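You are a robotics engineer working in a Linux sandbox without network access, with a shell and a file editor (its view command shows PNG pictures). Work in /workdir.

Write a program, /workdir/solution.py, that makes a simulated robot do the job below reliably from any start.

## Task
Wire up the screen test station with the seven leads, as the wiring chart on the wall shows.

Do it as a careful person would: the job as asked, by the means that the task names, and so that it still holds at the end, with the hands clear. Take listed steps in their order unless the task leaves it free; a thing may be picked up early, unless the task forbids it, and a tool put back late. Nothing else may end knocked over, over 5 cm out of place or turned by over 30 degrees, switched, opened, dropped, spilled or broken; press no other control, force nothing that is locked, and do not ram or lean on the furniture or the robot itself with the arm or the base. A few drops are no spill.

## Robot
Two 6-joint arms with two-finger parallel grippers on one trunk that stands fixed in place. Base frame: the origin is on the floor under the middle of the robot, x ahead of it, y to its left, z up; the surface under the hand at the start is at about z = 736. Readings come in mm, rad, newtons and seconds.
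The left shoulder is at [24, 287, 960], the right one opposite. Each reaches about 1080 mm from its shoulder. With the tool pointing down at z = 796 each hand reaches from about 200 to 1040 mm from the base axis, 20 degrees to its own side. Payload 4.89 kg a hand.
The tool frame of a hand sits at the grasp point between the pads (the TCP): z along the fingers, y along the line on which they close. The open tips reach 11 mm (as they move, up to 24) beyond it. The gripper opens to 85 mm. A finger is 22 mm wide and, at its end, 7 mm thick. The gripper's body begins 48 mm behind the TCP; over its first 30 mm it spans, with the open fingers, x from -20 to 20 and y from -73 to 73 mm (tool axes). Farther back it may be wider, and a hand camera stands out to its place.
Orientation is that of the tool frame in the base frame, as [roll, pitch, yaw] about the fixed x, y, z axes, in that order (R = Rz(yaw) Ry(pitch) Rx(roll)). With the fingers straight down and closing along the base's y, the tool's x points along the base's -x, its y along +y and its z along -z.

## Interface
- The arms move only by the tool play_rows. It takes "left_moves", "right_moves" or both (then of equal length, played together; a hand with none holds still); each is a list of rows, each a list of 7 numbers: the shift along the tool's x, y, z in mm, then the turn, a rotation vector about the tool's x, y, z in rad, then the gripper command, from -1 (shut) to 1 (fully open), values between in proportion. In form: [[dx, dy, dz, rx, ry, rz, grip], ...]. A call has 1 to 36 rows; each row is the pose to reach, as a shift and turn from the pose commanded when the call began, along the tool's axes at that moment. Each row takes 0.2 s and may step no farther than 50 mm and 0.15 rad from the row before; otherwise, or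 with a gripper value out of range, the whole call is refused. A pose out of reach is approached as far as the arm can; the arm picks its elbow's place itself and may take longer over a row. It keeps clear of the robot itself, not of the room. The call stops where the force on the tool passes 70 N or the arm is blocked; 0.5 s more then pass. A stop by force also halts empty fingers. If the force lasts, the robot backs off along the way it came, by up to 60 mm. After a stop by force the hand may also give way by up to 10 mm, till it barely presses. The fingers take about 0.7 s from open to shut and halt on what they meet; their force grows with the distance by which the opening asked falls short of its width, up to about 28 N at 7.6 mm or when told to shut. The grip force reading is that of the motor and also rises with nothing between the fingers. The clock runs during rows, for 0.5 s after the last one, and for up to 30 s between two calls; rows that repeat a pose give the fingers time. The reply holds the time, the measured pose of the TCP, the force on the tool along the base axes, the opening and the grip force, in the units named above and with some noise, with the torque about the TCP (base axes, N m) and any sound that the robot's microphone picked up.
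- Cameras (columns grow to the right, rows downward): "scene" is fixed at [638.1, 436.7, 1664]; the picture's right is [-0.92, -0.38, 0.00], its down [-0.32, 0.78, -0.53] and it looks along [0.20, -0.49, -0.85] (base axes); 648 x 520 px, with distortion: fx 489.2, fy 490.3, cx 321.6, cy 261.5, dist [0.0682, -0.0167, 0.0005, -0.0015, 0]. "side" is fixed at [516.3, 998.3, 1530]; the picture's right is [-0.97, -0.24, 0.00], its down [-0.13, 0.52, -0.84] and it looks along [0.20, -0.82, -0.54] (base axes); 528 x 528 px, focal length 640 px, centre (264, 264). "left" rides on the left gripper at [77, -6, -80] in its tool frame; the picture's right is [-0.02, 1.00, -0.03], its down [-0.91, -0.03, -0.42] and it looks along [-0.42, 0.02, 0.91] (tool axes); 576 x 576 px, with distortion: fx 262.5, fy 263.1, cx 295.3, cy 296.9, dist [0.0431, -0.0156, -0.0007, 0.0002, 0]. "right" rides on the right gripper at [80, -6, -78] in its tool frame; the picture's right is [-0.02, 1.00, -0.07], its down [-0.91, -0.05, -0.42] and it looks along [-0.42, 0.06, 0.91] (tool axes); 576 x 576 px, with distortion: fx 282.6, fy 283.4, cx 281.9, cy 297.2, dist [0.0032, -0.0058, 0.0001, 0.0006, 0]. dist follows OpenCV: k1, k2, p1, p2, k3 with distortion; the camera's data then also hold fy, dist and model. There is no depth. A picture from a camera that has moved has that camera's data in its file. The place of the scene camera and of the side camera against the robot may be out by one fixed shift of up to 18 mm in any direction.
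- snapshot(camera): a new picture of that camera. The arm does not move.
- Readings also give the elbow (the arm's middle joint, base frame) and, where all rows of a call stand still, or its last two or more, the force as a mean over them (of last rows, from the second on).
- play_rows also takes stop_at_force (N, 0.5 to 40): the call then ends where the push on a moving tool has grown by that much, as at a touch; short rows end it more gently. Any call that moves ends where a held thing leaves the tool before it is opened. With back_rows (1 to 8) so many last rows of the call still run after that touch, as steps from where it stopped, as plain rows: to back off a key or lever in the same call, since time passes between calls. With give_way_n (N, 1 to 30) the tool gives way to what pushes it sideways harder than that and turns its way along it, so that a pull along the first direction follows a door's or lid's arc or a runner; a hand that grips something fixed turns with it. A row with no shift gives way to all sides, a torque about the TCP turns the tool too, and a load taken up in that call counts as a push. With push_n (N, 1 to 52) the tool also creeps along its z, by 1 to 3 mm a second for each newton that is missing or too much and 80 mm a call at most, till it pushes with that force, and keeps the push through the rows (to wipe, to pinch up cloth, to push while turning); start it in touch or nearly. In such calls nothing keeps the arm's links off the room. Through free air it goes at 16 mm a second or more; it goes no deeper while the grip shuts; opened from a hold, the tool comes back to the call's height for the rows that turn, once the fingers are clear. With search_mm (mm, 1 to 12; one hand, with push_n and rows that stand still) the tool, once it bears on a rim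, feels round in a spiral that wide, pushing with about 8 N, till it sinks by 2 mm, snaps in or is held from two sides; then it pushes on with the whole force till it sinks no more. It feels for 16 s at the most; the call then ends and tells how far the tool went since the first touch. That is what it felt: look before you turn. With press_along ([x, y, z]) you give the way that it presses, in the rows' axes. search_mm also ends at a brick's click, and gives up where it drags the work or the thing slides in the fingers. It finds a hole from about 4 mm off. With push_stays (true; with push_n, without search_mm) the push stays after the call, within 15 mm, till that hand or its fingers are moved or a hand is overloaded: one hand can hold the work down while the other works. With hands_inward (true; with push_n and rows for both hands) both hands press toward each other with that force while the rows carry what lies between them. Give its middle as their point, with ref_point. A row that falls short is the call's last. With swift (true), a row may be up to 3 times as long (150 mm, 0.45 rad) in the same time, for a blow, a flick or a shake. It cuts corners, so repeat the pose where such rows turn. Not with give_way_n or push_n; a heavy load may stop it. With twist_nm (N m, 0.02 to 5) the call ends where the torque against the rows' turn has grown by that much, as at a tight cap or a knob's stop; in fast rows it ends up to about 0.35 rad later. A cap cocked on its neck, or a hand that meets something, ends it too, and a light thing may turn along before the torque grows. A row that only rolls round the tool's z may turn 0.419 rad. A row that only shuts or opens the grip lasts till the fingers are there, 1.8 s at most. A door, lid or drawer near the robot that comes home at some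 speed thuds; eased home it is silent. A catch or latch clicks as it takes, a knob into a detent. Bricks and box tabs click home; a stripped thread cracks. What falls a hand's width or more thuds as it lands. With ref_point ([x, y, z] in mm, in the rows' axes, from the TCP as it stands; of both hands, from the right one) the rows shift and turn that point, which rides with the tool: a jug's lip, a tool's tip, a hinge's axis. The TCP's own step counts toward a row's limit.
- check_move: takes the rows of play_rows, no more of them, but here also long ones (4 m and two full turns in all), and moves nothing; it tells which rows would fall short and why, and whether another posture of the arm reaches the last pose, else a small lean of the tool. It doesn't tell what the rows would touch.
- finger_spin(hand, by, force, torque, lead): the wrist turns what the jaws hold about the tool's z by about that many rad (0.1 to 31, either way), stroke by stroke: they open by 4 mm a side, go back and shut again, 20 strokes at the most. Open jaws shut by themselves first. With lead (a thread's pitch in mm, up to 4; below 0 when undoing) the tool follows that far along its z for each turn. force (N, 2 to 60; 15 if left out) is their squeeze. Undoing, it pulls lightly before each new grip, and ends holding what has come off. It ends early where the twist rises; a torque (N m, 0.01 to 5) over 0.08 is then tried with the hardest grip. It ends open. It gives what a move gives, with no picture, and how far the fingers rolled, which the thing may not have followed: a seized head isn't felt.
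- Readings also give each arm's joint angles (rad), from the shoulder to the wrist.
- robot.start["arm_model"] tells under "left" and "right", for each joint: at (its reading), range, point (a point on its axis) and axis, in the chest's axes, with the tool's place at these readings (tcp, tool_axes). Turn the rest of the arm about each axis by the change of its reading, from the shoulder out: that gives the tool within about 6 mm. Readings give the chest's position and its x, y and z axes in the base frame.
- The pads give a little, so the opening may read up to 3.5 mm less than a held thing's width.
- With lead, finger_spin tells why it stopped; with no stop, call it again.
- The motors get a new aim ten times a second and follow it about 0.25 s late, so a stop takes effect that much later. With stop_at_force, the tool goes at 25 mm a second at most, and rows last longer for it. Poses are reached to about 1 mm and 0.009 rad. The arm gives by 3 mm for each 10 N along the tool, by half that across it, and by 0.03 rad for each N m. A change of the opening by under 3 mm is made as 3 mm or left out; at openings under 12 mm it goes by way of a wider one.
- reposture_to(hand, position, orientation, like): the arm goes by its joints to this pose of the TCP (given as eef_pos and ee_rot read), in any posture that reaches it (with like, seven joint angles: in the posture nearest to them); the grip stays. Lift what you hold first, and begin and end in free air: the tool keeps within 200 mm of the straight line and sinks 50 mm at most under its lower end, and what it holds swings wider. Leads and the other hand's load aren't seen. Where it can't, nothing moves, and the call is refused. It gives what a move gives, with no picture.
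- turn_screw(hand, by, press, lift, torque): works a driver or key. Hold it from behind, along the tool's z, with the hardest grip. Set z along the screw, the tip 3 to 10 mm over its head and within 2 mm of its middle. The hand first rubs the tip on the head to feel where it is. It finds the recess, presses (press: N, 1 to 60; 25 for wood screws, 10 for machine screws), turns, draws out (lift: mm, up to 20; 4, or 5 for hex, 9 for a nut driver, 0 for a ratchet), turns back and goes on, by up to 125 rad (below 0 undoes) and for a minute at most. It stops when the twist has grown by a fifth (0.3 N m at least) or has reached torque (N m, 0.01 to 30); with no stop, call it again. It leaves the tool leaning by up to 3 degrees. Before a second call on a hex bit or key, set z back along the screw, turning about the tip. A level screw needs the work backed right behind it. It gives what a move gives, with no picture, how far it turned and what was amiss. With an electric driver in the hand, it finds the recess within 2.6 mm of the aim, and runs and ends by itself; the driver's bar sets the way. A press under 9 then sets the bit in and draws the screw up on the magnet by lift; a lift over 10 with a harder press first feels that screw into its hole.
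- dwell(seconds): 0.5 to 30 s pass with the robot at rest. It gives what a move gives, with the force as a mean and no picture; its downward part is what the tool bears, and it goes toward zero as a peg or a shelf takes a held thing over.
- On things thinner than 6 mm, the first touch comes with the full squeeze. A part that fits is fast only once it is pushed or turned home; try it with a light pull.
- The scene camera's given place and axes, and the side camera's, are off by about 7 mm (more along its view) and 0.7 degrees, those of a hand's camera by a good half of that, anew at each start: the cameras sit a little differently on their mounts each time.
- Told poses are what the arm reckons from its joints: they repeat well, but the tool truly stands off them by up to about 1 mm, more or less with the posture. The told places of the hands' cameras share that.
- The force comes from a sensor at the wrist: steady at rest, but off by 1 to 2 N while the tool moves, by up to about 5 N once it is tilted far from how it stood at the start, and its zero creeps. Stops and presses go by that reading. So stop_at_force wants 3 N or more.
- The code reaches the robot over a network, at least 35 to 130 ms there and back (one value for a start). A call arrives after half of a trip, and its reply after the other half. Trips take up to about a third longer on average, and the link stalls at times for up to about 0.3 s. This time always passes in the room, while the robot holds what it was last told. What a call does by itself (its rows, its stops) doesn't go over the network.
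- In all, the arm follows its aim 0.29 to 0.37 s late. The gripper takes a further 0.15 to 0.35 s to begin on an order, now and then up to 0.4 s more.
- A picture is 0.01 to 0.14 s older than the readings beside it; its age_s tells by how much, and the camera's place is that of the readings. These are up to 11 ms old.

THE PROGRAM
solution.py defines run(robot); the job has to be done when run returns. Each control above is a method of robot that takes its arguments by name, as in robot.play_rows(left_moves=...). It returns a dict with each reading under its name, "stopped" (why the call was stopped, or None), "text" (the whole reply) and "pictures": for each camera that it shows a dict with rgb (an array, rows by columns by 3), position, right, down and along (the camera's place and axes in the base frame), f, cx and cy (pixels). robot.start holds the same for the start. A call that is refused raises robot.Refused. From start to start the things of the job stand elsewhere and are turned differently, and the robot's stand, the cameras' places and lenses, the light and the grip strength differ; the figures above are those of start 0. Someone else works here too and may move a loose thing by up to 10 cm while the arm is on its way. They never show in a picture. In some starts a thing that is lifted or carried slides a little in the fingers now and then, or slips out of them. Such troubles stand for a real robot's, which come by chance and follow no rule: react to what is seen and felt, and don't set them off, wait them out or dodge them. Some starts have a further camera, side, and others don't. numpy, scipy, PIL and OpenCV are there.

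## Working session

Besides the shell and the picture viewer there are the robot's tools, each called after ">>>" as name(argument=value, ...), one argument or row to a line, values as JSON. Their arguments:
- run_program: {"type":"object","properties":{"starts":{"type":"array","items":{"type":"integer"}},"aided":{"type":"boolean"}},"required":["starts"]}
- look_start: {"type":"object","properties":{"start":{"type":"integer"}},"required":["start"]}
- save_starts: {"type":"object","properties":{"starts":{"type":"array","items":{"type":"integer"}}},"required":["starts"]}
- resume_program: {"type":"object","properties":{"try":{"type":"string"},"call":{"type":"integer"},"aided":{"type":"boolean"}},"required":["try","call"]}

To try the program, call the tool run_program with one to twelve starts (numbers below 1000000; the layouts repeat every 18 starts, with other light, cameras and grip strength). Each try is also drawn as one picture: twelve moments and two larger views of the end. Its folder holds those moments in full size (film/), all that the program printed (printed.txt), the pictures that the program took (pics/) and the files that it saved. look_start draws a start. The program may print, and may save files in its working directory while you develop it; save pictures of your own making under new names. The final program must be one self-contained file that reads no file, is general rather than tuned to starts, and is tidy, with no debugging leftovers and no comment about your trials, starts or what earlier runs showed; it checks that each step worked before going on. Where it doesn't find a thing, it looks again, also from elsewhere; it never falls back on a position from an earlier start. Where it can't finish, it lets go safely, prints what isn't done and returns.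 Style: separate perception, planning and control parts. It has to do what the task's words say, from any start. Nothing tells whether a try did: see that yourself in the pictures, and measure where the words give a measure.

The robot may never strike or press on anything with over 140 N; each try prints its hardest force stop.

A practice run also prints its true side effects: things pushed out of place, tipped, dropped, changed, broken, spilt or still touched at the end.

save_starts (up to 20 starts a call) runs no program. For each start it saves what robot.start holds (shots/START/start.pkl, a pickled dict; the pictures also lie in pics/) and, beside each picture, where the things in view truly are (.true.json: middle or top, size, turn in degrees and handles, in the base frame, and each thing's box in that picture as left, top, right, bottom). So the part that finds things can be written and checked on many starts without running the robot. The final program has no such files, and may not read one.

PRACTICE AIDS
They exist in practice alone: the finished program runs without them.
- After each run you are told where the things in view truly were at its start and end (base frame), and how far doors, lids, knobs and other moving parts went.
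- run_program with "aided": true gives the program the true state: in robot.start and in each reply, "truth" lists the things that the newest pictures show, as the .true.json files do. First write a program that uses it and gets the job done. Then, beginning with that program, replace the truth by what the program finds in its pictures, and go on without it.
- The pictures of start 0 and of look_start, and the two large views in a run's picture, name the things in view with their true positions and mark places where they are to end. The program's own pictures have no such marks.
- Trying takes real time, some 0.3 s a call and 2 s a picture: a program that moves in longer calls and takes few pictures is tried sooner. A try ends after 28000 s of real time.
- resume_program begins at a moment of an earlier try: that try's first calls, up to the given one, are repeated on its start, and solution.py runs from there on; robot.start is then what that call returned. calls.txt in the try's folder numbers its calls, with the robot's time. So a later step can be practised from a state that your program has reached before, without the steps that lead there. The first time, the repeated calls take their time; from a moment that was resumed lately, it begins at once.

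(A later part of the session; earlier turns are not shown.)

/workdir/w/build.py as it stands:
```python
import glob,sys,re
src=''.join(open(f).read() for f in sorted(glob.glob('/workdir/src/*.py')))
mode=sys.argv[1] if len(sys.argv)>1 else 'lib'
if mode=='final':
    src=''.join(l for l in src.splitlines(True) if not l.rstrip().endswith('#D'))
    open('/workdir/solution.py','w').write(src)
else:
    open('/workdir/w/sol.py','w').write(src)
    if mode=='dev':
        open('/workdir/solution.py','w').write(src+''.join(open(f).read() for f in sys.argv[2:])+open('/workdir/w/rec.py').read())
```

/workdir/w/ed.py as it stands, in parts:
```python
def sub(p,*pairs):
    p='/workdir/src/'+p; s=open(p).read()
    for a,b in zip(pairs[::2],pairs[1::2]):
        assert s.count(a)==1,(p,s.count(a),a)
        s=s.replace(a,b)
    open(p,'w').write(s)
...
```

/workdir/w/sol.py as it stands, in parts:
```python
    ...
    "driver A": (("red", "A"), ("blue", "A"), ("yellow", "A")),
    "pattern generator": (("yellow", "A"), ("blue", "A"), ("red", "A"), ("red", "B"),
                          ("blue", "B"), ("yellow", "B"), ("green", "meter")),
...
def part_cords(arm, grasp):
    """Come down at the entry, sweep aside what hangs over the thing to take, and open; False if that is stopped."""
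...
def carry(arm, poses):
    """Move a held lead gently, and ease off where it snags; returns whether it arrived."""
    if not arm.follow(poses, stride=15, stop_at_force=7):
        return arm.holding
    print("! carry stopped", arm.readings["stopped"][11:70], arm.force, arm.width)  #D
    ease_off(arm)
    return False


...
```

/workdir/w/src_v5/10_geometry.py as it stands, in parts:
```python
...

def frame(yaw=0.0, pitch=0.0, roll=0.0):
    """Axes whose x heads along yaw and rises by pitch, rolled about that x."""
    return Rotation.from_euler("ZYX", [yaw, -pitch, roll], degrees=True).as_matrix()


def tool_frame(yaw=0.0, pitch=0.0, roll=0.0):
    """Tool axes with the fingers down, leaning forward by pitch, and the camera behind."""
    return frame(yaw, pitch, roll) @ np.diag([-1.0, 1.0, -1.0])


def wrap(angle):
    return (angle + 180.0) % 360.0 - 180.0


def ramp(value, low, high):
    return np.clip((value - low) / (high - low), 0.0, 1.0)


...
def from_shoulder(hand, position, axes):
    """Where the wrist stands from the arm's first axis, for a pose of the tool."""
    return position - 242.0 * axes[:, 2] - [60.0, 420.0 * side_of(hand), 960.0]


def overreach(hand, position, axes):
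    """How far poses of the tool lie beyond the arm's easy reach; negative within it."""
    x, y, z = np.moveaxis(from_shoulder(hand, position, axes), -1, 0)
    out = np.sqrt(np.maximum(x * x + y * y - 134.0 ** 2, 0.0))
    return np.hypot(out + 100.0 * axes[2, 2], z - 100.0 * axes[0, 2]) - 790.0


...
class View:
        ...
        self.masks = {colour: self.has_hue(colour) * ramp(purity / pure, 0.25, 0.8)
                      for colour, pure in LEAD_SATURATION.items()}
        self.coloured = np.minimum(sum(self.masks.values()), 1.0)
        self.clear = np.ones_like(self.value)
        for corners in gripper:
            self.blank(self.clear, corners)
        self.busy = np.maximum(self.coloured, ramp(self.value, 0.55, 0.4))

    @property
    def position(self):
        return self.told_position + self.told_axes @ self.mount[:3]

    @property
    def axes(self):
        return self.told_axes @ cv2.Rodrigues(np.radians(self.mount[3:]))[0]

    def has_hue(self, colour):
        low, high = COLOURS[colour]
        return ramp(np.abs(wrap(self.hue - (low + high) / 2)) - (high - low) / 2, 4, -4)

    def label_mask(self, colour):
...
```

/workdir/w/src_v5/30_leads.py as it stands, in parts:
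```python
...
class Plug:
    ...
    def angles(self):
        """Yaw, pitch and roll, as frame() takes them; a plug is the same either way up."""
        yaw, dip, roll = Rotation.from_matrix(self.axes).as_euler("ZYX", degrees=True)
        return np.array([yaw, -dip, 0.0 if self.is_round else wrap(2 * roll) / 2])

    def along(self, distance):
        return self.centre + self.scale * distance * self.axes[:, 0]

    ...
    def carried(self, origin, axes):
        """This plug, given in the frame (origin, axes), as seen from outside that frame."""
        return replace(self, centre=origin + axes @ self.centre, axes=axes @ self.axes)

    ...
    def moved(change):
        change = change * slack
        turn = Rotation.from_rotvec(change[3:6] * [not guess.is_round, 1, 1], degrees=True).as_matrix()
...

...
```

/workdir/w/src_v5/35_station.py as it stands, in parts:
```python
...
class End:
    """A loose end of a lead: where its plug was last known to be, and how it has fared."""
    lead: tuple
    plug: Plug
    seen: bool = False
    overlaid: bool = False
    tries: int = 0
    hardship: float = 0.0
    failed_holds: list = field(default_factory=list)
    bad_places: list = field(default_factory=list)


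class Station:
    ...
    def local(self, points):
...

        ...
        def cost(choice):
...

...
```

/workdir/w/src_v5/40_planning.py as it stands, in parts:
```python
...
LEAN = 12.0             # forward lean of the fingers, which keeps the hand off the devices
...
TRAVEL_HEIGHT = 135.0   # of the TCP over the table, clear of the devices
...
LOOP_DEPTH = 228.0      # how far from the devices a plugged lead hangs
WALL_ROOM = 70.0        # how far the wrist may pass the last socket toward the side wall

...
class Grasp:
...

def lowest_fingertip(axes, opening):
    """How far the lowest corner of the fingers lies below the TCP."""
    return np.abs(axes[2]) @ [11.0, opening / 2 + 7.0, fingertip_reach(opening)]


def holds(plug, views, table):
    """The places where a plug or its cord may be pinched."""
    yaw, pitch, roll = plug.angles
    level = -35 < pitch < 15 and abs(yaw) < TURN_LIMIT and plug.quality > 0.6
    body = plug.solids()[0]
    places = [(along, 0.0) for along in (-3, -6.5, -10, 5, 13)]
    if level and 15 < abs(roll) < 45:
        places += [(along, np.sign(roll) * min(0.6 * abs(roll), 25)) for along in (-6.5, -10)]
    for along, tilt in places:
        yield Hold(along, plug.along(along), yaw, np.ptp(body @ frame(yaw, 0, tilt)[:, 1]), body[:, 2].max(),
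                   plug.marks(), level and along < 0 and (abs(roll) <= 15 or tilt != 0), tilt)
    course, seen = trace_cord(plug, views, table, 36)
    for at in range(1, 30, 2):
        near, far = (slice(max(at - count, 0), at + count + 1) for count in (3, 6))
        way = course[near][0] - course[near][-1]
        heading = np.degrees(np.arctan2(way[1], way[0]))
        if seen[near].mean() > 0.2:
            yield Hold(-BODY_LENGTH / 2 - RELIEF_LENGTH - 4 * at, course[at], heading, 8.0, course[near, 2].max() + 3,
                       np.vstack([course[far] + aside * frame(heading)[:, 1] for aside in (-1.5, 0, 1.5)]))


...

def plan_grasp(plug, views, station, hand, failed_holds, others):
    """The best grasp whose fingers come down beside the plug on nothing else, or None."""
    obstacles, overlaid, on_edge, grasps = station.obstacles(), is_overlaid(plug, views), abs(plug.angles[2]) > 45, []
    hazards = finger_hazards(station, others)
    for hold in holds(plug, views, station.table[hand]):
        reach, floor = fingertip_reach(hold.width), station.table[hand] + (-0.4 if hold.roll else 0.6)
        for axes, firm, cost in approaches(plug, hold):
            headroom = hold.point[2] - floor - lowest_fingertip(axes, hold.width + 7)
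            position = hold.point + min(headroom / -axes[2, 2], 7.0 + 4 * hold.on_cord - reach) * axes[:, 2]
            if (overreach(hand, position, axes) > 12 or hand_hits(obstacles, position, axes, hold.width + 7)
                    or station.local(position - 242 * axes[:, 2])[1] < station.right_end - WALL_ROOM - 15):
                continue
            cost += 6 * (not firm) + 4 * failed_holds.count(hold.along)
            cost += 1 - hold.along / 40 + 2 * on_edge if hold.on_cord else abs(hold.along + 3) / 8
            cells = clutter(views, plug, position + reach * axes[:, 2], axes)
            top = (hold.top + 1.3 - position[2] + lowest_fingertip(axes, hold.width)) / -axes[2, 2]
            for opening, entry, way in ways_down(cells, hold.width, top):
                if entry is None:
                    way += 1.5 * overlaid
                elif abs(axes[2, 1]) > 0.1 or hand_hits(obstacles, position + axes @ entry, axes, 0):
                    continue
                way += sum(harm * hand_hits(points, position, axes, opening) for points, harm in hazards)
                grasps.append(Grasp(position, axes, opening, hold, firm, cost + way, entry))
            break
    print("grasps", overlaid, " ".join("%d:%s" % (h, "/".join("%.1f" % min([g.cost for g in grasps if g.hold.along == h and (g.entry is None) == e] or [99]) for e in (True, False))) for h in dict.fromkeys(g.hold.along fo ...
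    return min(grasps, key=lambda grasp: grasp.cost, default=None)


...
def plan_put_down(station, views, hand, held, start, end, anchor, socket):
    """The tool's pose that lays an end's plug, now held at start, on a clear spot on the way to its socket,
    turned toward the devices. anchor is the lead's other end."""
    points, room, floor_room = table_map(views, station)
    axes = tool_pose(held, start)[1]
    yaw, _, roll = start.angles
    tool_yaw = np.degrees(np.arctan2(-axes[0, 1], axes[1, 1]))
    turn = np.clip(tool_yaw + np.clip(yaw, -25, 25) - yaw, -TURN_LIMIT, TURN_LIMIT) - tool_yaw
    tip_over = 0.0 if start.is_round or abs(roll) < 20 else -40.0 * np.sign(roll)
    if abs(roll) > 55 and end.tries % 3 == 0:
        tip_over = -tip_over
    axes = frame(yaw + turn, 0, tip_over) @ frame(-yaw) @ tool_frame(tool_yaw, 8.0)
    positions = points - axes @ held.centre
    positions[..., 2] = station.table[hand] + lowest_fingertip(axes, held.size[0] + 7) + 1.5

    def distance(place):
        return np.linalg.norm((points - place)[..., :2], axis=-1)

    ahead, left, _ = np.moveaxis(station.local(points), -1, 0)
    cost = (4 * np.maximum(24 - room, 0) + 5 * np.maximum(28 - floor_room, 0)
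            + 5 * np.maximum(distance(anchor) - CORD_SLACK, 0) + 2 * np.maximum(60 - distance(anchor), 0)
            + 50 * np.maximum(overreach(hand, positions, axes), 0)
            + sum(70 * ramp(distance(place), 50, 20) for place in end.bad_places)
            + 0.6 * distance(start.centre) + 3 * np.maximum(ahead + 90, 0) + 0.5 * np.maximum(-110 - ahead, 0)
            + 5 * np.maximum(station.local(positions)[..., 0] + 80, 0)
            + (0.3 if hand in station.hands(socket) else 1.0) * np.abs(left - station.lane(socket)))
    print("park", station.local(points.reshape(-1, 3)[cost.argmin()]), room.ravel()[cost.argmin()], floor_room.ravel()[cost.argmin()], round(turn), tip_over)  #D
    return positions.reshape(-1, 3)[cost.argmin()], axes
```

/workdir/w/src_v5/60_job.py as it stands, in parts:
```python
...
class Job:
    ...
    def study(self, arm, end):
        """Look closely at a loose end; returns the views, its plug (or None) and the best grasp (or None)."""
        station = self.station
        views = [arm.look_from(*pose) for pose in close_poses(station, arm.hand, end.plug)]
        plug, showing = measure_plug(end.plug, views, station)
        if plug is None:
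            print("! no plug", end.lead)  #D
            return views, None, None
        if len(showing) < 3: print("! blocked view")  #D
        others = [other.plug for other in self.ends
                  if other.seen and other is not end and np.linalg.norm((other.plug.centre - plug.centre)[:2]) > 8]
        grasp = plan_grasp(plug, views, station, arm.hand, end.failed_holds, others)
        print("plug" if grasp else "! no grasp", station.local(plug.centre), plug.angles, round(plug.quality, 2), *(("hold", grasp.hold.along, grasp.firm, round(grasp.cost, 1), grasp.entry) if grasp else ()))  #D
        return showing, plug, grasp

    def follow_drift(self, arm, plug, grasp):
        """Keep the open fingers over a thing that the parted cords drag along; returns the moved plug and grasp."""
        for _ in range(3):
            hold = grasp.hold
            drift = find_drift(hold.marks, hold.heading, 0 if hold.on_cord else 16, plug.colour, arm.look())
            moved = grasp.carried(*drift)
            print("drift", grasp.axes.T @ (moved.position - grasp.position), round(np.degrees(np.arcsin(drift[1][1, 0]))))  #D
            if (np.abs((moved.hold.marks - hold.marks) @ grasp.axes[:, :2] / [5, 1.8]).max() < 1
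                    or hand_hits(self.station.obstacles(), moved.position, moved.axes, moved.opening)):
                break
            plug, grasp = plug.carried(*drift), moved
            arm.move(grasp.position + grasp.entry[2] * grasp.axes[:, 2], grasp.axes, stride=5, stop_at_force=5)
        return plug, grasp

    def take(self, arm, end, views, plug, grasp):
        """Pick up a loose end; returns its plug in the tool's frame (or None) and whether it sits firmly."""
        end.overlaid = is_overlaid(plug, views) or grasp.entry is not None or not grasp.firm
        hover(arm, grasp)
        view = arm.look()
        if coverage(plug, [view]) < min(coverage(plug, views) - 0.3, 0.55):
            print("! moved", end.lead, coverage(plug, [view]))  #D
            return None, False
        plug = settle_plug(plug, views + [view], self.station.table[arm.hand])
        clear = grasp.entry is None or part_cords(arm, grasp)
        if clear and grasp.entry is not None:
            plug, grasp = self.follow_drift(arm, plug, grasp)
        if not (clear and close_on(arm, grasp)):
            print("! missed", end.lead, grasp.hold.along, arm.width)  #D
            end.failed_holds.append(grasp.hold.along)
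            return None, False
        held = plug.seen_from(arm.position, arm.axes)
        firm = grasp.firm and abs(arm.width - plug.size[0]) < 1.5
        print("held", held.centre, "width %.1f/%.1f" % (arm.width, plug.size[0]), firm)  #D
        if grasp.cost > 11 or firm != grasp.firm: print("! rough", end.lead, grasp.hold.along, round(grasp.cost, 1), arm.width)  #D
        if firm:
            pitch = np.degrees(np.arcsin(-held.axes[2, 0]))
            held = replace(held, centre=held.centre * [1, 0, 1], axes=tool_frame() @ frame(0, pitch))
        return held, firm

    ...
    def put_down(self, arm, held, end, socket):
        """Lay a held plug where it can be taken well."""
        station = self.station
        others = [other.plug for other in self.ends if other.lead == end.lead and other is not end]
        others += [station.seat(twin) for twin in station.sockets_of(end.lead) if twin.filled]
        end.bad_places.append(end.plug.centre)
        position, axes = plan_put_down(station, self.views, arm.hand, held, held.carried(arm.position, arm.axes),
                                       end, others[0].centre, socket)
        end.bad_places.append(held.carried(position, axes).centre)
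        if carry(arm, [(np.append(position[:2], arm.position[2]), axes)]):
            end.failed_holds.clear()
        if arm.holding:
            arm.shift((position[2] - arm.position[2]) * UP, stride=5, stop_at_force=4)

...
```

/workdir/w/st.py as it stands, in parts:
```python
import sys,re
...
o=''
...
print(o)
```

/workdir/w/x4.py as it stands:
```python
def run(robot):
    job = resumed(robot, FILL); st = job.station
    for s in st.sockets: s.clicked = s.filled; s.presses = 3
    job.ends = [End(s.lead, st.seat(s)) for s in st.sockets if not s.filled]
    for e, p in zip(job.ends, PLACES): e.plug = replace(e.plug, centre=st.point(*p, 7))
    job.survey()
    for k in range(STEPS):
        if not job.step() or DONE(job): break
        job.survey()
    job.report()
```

```bash
cd /workdir/w && grep -h "park" ../runs/020_start39/debug.txt ../runs/020_start33/debug.txt | cut -c1-90 | grep -v " 0.0$"; python3 - <<'E'
from ed import *
sub('35_station.py','''    hardship: float = 0.0
    failed_holds''','''    hardship: float = 0.0
    drags: int = 0
    tippings: int = 0
    failed_holds''')
sub('40_planning.py',
'''WALL_ROOM = 70.0 ''','''TWIST_HEIGHT = 200.0    # of a held plug over the table, at which its cord hangs down from it
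WALL_ROOM = 70.0 ''',
'''def lowest_fingertip(axes, opening):''','''def toward_wall(station, position, axes):
    """How far the wrist stands too near the side wall, for poses of the tool; negative if it has room."""
    return station.right_end - WALL_ROOM - 15 - station.local(position - WRIST_LENGTH * axes[:, 2])[..., 1]


def lowest_fingertip(axes, opening):''',
'level = -35 < pitch < 15','level = -48 < pitch < 15',
'def plan_grasp(plug, views, station, hand, failed_holds, others):\n    """The best grasp whose fingers come down beside the plug on nothing else, or None."""',
'def plan_grasp(plug, views, station, hand, end, others):\n    """The best grasp whose fingers come down beside an end\'s plug on nothing else, or None."""',
'''                    or station.local(position - 242 * axes[:, 2])[1] < station.right_end - WALL_ROOM - 15):''','''                    or toward_wall(station, position, axes) > 0):''',
'4 * failed_holds.count','4 * end.failed_holds.count',
'''                    continue
                way += sum(harm''','''                    continue
                else:
                    way += 14 * end.drags
                way += sum(harm''',
'''    tool_yaw = np.degrees(np.arctan2(-axes[0, 1], axes[1, 1]))
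''','''    tool_yaw = yaw_of(axes)
''',
'''    tip_over = 0.0 if start.is_round or abs(roll) < 20 else -40.0 * np.sign(roll)
    if abs(roll) > 55 and end.tries % 3 == 0:
        tip_over = -tip_over
''','''    tip_over = -40.0 * np.sign(roll) * start.is_rolled
''',
'''    cost = (4 * np.maximum(24 - room, 0) + 5''','''    cost = (3 * np.maximum(24 - room, 0) + np.maximum(38 - room, 0) + 5''',
'''            + 50 * np.maximum(overreach(hand, positions, axes), 0)
            + sum(70 * ramp(distance(place), 50, 20) for place in end.bad_places)''','''            + 50 * np.maximum(overreach(hand, positions, axes), 0)
            + 50 * np.maximum(toward_wall(station, positions - TRAVEL_HEIGHT * axes[:, 2], axes), 0)
            + sum(70 * ramp(distance(place), 50, 20) for place in end.bad_places[-7:])''',
'''    return positions.reshape(-1, 3)[cost.argmin()], axes
''','''    return positions.reshape(-1, 3)[cost.argmin()], axes


def plan_twist(station, position, axes, end, anchor):
    """The pose, high over this one and turned the way that the cord curls, which leaves a twist in a held
    lead. That rolls a plug over which its cord keeps on edge. Now and then the other way is tried."""
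    way = np.sign((anchor - position) @ station.axes[:, 1]) * (-1) ** (end.tippings // 4)
    yaw = yaw_of(axes) + np.clip(145 * way - yaw_of(axes), -170, 170)
    return np.append(position[:2], station.origin[2] + TWIST_HEIGHT + 20), tool_frame(yaw, LEAN)
''')
sub('10_geometry.py','''def frame(yaw''','''WRIST_LENGTH = 242.0    # from the TCP back to the wrist


def frame(yaw''','position - 242.0 * axes','position - WRIST_LENGTH * axes',
'''def wrap(angle):''','''def yaw_of(tool_axes):
    return np.degrees(np.arctan2(-tool_axes[0, 1], tool_axes[1, 1]))


def wrap(angle):''')
sub('30_leads.py','''    def along(self, distance):''','''    @property
    def is_rolled(self):
        return bool(abs(self.angles[2]) > 20)

    def along(self, distance):''')
sub('60_job.py','arm.hand, end.failed_holds, others','arm.hand, end, others',
'''        """Keep the open fingers over a thing that the parted cords drag along; returns the moved plug and grasp."""
        for _ in range(3):''','''        """Keep the open fingers over a thing that the parted cords drag along. Returns the moved plug and
        grasp, and whether the thing lets itself be caught up with."""
        for round_ in range(3):''',
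'''            plug, grasp = plug.carried(*drift), moved
''','''            if round_ and abs((moved.position - grasp.position) @ grasp.axes[:, 1]) > 7:
                return plug, grasp, False
            plug, grasp = plug.carried(*drift), moved
''','''        return plug, grasp

    def take''','''        return plug, grasp, True

    def take''',
'''        clear = grasp.entry is None or part_cords(arm, grasp)
        if clear and grasp.entry is not None:
            plug, grasp = self.follow_drift(arm, plug, grasp)
''','''        planned, clear = grasp.position, grasp.entry is None or part_cords(arm, grasp)
        if clear and grasp.entry is not None:
            plug, grasp, clear = self.follow_drift(arm, plug, grasp)
''','''            end.failed_holds.append(grasp.hold.along)
''','''            end.failed_holds.append(grasp.hold.along)
            end.drags += bool(np.linalg.norm(grasp.position - planned) > 7)
''',
'''        if carry(arm, [(np.append(position[:2], arm.position[2]), axes)]):
            end.failed_holds.clear()
''','''        over = np.append(position[:2], arm.position[2]), axes
        if carry(arm, [over]):
            end.failed_holds, end.drags = [], 0
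            if plug.is_rolled and end.tippings:
                print("! twist", end.tippings)  #D
                carry(arm, [plan_twist(station, *over, end, anchor)])
                carry(arm, [over])
            end.tippings += plug.is_rolled
''',
'''        end.bad_places.append(end.plug.centre)
        position, axes = plan_put_down(station, self.views, arm.hand, held, held.carried(arm.position, arm.axes),
                                       end, others[0].centre, socket)
''','''        plug, anchor = held.carried(arm.position, arm.axes), others[0].centre
        end.bad_places.append(end.plug.centre)
        position, axes = plan_put_down(station, self.views, arm.hand, held, plug, end, anchor, socket)
''')
E
sed 's/FILL/"11111111011111"/; s/PLACES/[(-210,-130)]/; s/STEPS/7/; s/DONE(job)/not job.ends/' x4.py > /tmp/x.py && python3 mkx.py 20/31 /tmp/x.py && python3 -c "import sol" && echo built
```

```text
[840 1319s] park [-104.  -262.4    3. ] 23.968998 27.181396 75 -40.0
[869 1376s] park [-138.  -320.4    3. ] 23.993797 49.19379 31 -40.0
[905 1401s] park [-110.  -106.5    3. ] 12.7876 34.375195 4 -40.0
[961 1495s] park [-130.   -22.5    3. ] 23.968998 79.90698 0 -40.0
built
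```

>>> resume_program(
  try="020_start31",
  call=1262,
)

```text
start 31: the program ran to its end; ended at 2259 s after 141 calls; force stops 0; side effects: none; picture: runs/028_start31/film.png
truly, at the start (base frame, mm): blue video lead middle [636.0, 187.0, 743.0]; blue plug middle [725.0, 255.0, 746.0], turned -88.0 degrees; blue plug middle [760.0, 229.0, 746.0], turned -59.0 degrees; red power lead middle [624.0, 69.0, 744.0]; red plug middle [742.0, 108.0, 746.0], turned -81.0 degrees; red plug middle [747.0, 64.0, 746.0], turned -83.0 degrees; yellow touch lead middle [596.0, 42.0, 744.0]; yellow plug middle [721.0, 22.0, 746.0], turned -110.0 degrees; yellow plug middle [698.0, -28.0, 745.0], turned -109.0 degrees; blue video lead middle [637.0, -69.0, 743.0]; blue plug middle [754.0, -140.0, 746.0], turned -131.0 degrees; blue plug middle [715.0, -132.0, 746.0], turned -104.0 degrees; red power lead middle [582.0, -148.0, 743.0]; red plug middle [704.0, -170.0, 746.0], turned -111.0 degrees; red plug middle [688.0, -213.0, 746.0], turned -111.0 degrees; green meter lead middle [497.0, -321.0, 745.0]
truly, at the end (base frame, mm): blue video lead middle [709.0, 135.0, 762.0]; blue plug middle [815.0, 177.0, 778.0], turned -96.0 degrees; blue plug middle [797.0, 15.0, 778.0], turned -97.0 degrees; red power lead middle [701.0, 103.0, 758.0]; red plug middle [820.0, 216.0, 778.0], turned -96.0 degrees; red plug middle [793.0, -23.0, 778.0], turned -97.0 degrees; yellow touch lead middle [700.0, 125.0, 762.0]; yellow plug middle [811.0, 137.0, 779.0], turned -96.0 degrees; yellow plug middle [801.0, 54.0, 778.0], turned -97.0 degrees; blue video lead middle [673.0, -176.0, 757.0]; blue plug middle [784.0, -100.0, 778.0], turned -97.0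 degrees; blue plug middle [761.0, -299.0, 778.0], turned -99.0 degrees; red power lead middle [675.0, -186.0, 759.0]; red plug middle [788.0, -62.0, 778.0], turned -94.0 degrees; red plug middle [757.0, -339.0, 778.0], turned -98.0 degrees; green meter lead middle [662.0, -263.0, 759.0]
[141] All seven leads are plugged in as the chart shows.
real 364 cpu 25
```

```bash
cd /workdir/w && python3 st.py 28/31; python3 r.py m 28/31 0 999 r
```

```text
14 yellow B gen right | plug [-210 -130 14] [63 -27 -85] 0 hold -3 False 6 None | park [-192 -76 3] 36 37 -39 40
43 yellow B gen right | plug [-189 -76 13] [62 -23 -78] 0 hold -3 False 6 None | park [-108 -82 3] 18 30 -37 40 | ! twist 1
74 yellow B gen right | plug [-106 -83 16] [30 -33 -46] 0 hold -3 False 6 None | park [-104 -160 3] 21 36 -5 40 | ! twist 2
105 yellow B gen right | plug [-105 -159 11] [15 -25 2] 0 hold -3 True 0 None
```

```bash
cd /workdir/w && for s in 18 19 20 32 33 36 37 38 39 44 49; do echo -n "$s: "; grep -h "^\[[0-9]* [0-9]*s\] seat" ../runs/020_start$s/debug.txt | tail -14 | awk '{printf "%s ", $5}'; echo " n=$(grep -c '\] seat' ../runs/020_start$s/debug.txt)"; done; grep -H "doubts\|pressed" ../runs/020_start*/debug.txt | sed 's/.*start//; s/.debug.txt//; s/pattern generator/gen/; s/ lead//; s/ in the//; s/ [0-9]*s\]/]/' | cut -c1-80 | paste - - | head -60
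```

```text
18: -0.9 -0.6 -0.2 -0.4 -0.4 -0.1 0.2 -0.6 0.4 0.1 -0.6 -0.7 -1.0 -0.2  n=28
19: -1.0 -0.4 0.3 -0.3 -0.1 -0.3 -0.1 0.3 0.2 -0.3 -0.3 -0.7 -0.7 0.2  n=28
20: -1.1 -0.8 -0.3 -0.4 -0.4 -0.2 0.3 0.3 0.2 0.2 -0.2 -0.4 -0.5 0.4  n=28
32: -0.9 -0.6 -0.2 -0.3 -0.5 -0.2 0.3 -0.3 -0.2 -0.6 -0.7 -1.0 -1.6 -0.5  n=14
33: -0.5 -0.6 0.0 -0.3 -0.5 -0.3 0.2 0.0 0.2 -0.2 -0.2 -0.5 -0.6 -0.2  n=14
36: -0.7 -0.5 0.1 -0.4 -0.5 -0.4 -0.2 -0.4 0.3 -0.4 -0.4 -0.8 -0.9 -0.4  n=42
37: -0.7 -0.5 -0.1 -0.2 -0.1 -0.1 0.0 -0.2 -0.0 -0.3 -0.6 -1.0 -1.2 -0.7  n=14
38: -0.9 -0.6 -0.3 -0.4 -0.4 -0.2 -0.2 0.0 0.4 -0.1 -0.3 -0.7 -0.3 -0.7  n=28
39: -0.1 -0.6 -0.0 -0.2 -0.3 -0.2 -0.1 0.1 0.1 -0.2 -0.2 -0.6 -0.8 -0.5  n=28
44: -0.9 0.3 -0.2 -0.2 -0.3 0.4 -0.4 -0.1 0.1 -0.3 -0.6 -0.6 -0.9 -0.3  n=14
49: -0.7 -0.6 -0.2 -0.1 -0.4 -0.3 0.3 -0.3 0.0 0.1 -0.3 -0.3 -0.8 0.0  n=28
18:[500] ! pressed True [ 0.4  0.2 -0.1] 17 7.0	18:[906] ! doubts red B gen 3.5
18:[922] ! doubts yellow B gen 0.6	18:[942] ! pressed True [-0.1  0.  -0.8] 14 7.0
19:[150] ! pressed True [-0.2  0.2  0.5] 13 6.7	19:[422] ! pressed True [-1.1  0.1  0.2] 16 6.7
19:[672] ! pressed True [-0.1  0.1 -0.5] 17 7.2	19:[1046] ! doubts red A gen 0.9
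19:[1085] ! pressed False [ 3.1 -0.1  0.4] 31 7.2	20:[656] ! pressed True [ 0.1  0.1 -0.7] 17 6.8
20:[851] ! pressed True [ 0.1 -0.1 -0.4] 21 6.8	20:[1146] ! doubts yellow B gen 4.2
20:[1165] ! pressed True [ 0.2  0.1 -1.2] 14 6.8	31:[617] ! pressed True [-0.1  0.   0.3] 15 6.7
32:[155] ! pressed True [ 0.1 -0.2 -0.6] 17 6.8	32:[501] ! pressed True [ 1.  -0.  -0.3] 23 7.2
32:[588] ! pressed True [ 0.9 -0.3 -0.6] 25 7.2	32:[667] ! pressed True [ 0.9 -0.1 -0.9] 13 7.2
32:[912] ! pressed True [-0.2 -0.3 -0.4] 14 7.2	33:[747] ! pressed True [ 0.4 -0.3 -0.9] 13 6.9
36:[401] ! pressed True [ 0.3 -0.5 -0.1] 12 6.7	36:[858] ! doubts red B gen 7.3
36:[895] ! pressed True [-0.7  0.1 -0.3] 17 6.7	36:[927] ! doubts red B gen 0.6
36:[965] ! pressed False [2.8 0.4 0.2] 30 7.0	37:[484] ! pressed True [ 0.5 -0.4  0.7] 15 7.2
37:[826] ! pressed True [0.7 0.2 0.1] 17 6.8	38:[483] ! pressed True [-1.  -0.2 -0.8] 17 6.8
38:[562] ! pressed True [ 0.4  0.3 -0.6] 16 6.8	38:[935] ! doubts red B gen 0.8
38:[974] ! pressed False [ 0.5 -0.3 -0.1] 32 6.8	39:[156] ! pressed True [-0.1 -0.2 -0. ] 11 6.8
39:[375] ! pressed True [ 0.4 -0.1 -0.7] 17 7.2	39:[679] ! pressed True [-0.7  0.2 -1. ] 15 6.8
39:[813] ! pressed True [ 0.6  0.1 -0.8] 16 6.8	39:[1283] ! doubts blue B gen 1.6
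39:[1306] ! pressed False [ 0.2  0.2 -0.1] 32 6.8	44:[196] ! pressed True [-0.5 -0.1  1.2] 13 6.8
44:[340] ! pressed True [-0.3 -0.  -0.4] 12 6.8	44:[722] ! pressed True [ 0.3 -0.3  0.8] 17 7.2
49:[565] ! pressed True [-0.6  0.2 -0.4] 11 6.7	49:[644] ! pressed True [-0.3  0.  -0.5] 10 6.7
49:[728] ! pressed True [-0.2 -0.2 -0.8] 15 6.7	49:[1052] ! doubts green meter light meter 0.6
49:[1074] ! pressed False [ 0.2  0.1 -0. ] 37 6.7	
```

```bash
cd /workdir/w && for s in 20 33 39; do python3 st.py 20/$s | grep "park\|missed\|caught\|carry" | sed 's/! caught \[[^]]*\] \[[^]]*\]/C/g; s/ 0 hold/ h/; s/! rough [a-z]* [a-zA-Z]*/rough/; s/! missed [a-z]* [a-zA-Z]*/MISS/; s/! carry stopped/CS/g; s/ | ! doubts.*//' | cut -c1-160; echo; done
```

```text
153 red A gen left | plug [-0 149 7] [10 1 0] h -27 False 7 None | park [-90 95 3] 24 30 0 0
355 yellow A driver A left | plug [-139 12 6] [-98 5 -21] h -3 False 6 None | park [-108 145 3] 23 52 72 0
672 green meter gen right | plug [-59 -124 7] [2 1 0] h -91 False 10 [0 -20 -7] | park [-108 -84 3] 23 39 0 0
706 green meter gen right | plug [-93 -97 7] [-12 1 0] h -139 False 11 [0 24 -7] | rough -139 11 3 | park [-110 -144 3] 36 39 0 0
743 green meter gen right | plug [-116 -139 6] [1 0 0] h -3 True 0 [0 -20 -12] | CS | park [-188 -144 3] 23 29 0 0 | CS | C
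931 blue B driver B right | plug [-17 -96 7] [58 1 -5] h -75 False 8 None | park [-92 -122 3] 23 47 -33 0

847 yellow B driver B right | plug [-126 -322 15] [-72 -1 -5] h -59 False 8 None | park [-90 -196 3] 19 46 48 0
894 yellow B gen right | plug [-84 -201 11] [-29 -6 64] h -3 False 6 None | park [-110 -106 3] 12 34 4 -40
941 yellow B gen right | plug [-93 -123 14] [-9 -25 53] h 13 False 8 [0 -20 -27] | CS | park [-130 -22 3] 23 79 0 -40 | CS | C
1026 yellow B driver B right | plug [-86 -267 9] [-88 -15 -0] h 13 False 10 [0 -20 -18] | MISS 13 21
1056 yellow B driver B right | plug [-71 -266 9] [-74 -10 5] h -3 True 0 [0 -22 -15] | MISS -3 22
1084 yellow B driver B right | plug [-65 -265 8] [-70 -9 3] h -107 False 10 [0 -26 -11] | MISS -107 1
1118 yellow B driver B right | plug [-73 -267 8] [-80 -8 0] h -99 False 10 [0 -30 -7] | park [-110 -200 3] 24 30 41 0

489 green meter light meter right | plug [-119 -257 5] [-30 0 0] h -27 False 7 None | park [-98 -304 3] 25 30 5 0
695 red B driver B right | plug [-80 -135 5] [33 -0 0] h -10 True 2 [0 -20 -12] | MISS -10 0
829 yellow B gen right | plug [-156 -273 8] [-100 -0 75] h 13 False 8 None | park [-104 -262 3] 23 27 75 -40
858 yellow B gen right | plug [-106 -269 8] [-56 -0 75] h -3 False 6 None | park [-138 -320 3] 23 49 31 -40
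1036 red B driver B right | ! blocked view | plug [-116 -61 5] [52 2 0] h -35 False 9 [0 20 -9] | CS | park [-100 -152 3] 23 29 -28 0 | CS
1088 red B gen left | plug [-103 -84 6] [39 4 0] h -43 False 8 [0 20 -7] | CS | park [-124 21 3] 23 74 -14 0 | CS
1172 red B driver B right | plug [-81 -78 5] [56 1 0] h -35 False 8 [0 20 -8] | park [-94 -154 3] 23 29 -36 0
```

```bash
cd /workdir && python3 w/build.py dev && cp -r src w/src_v6
```

```text
(no output)
```

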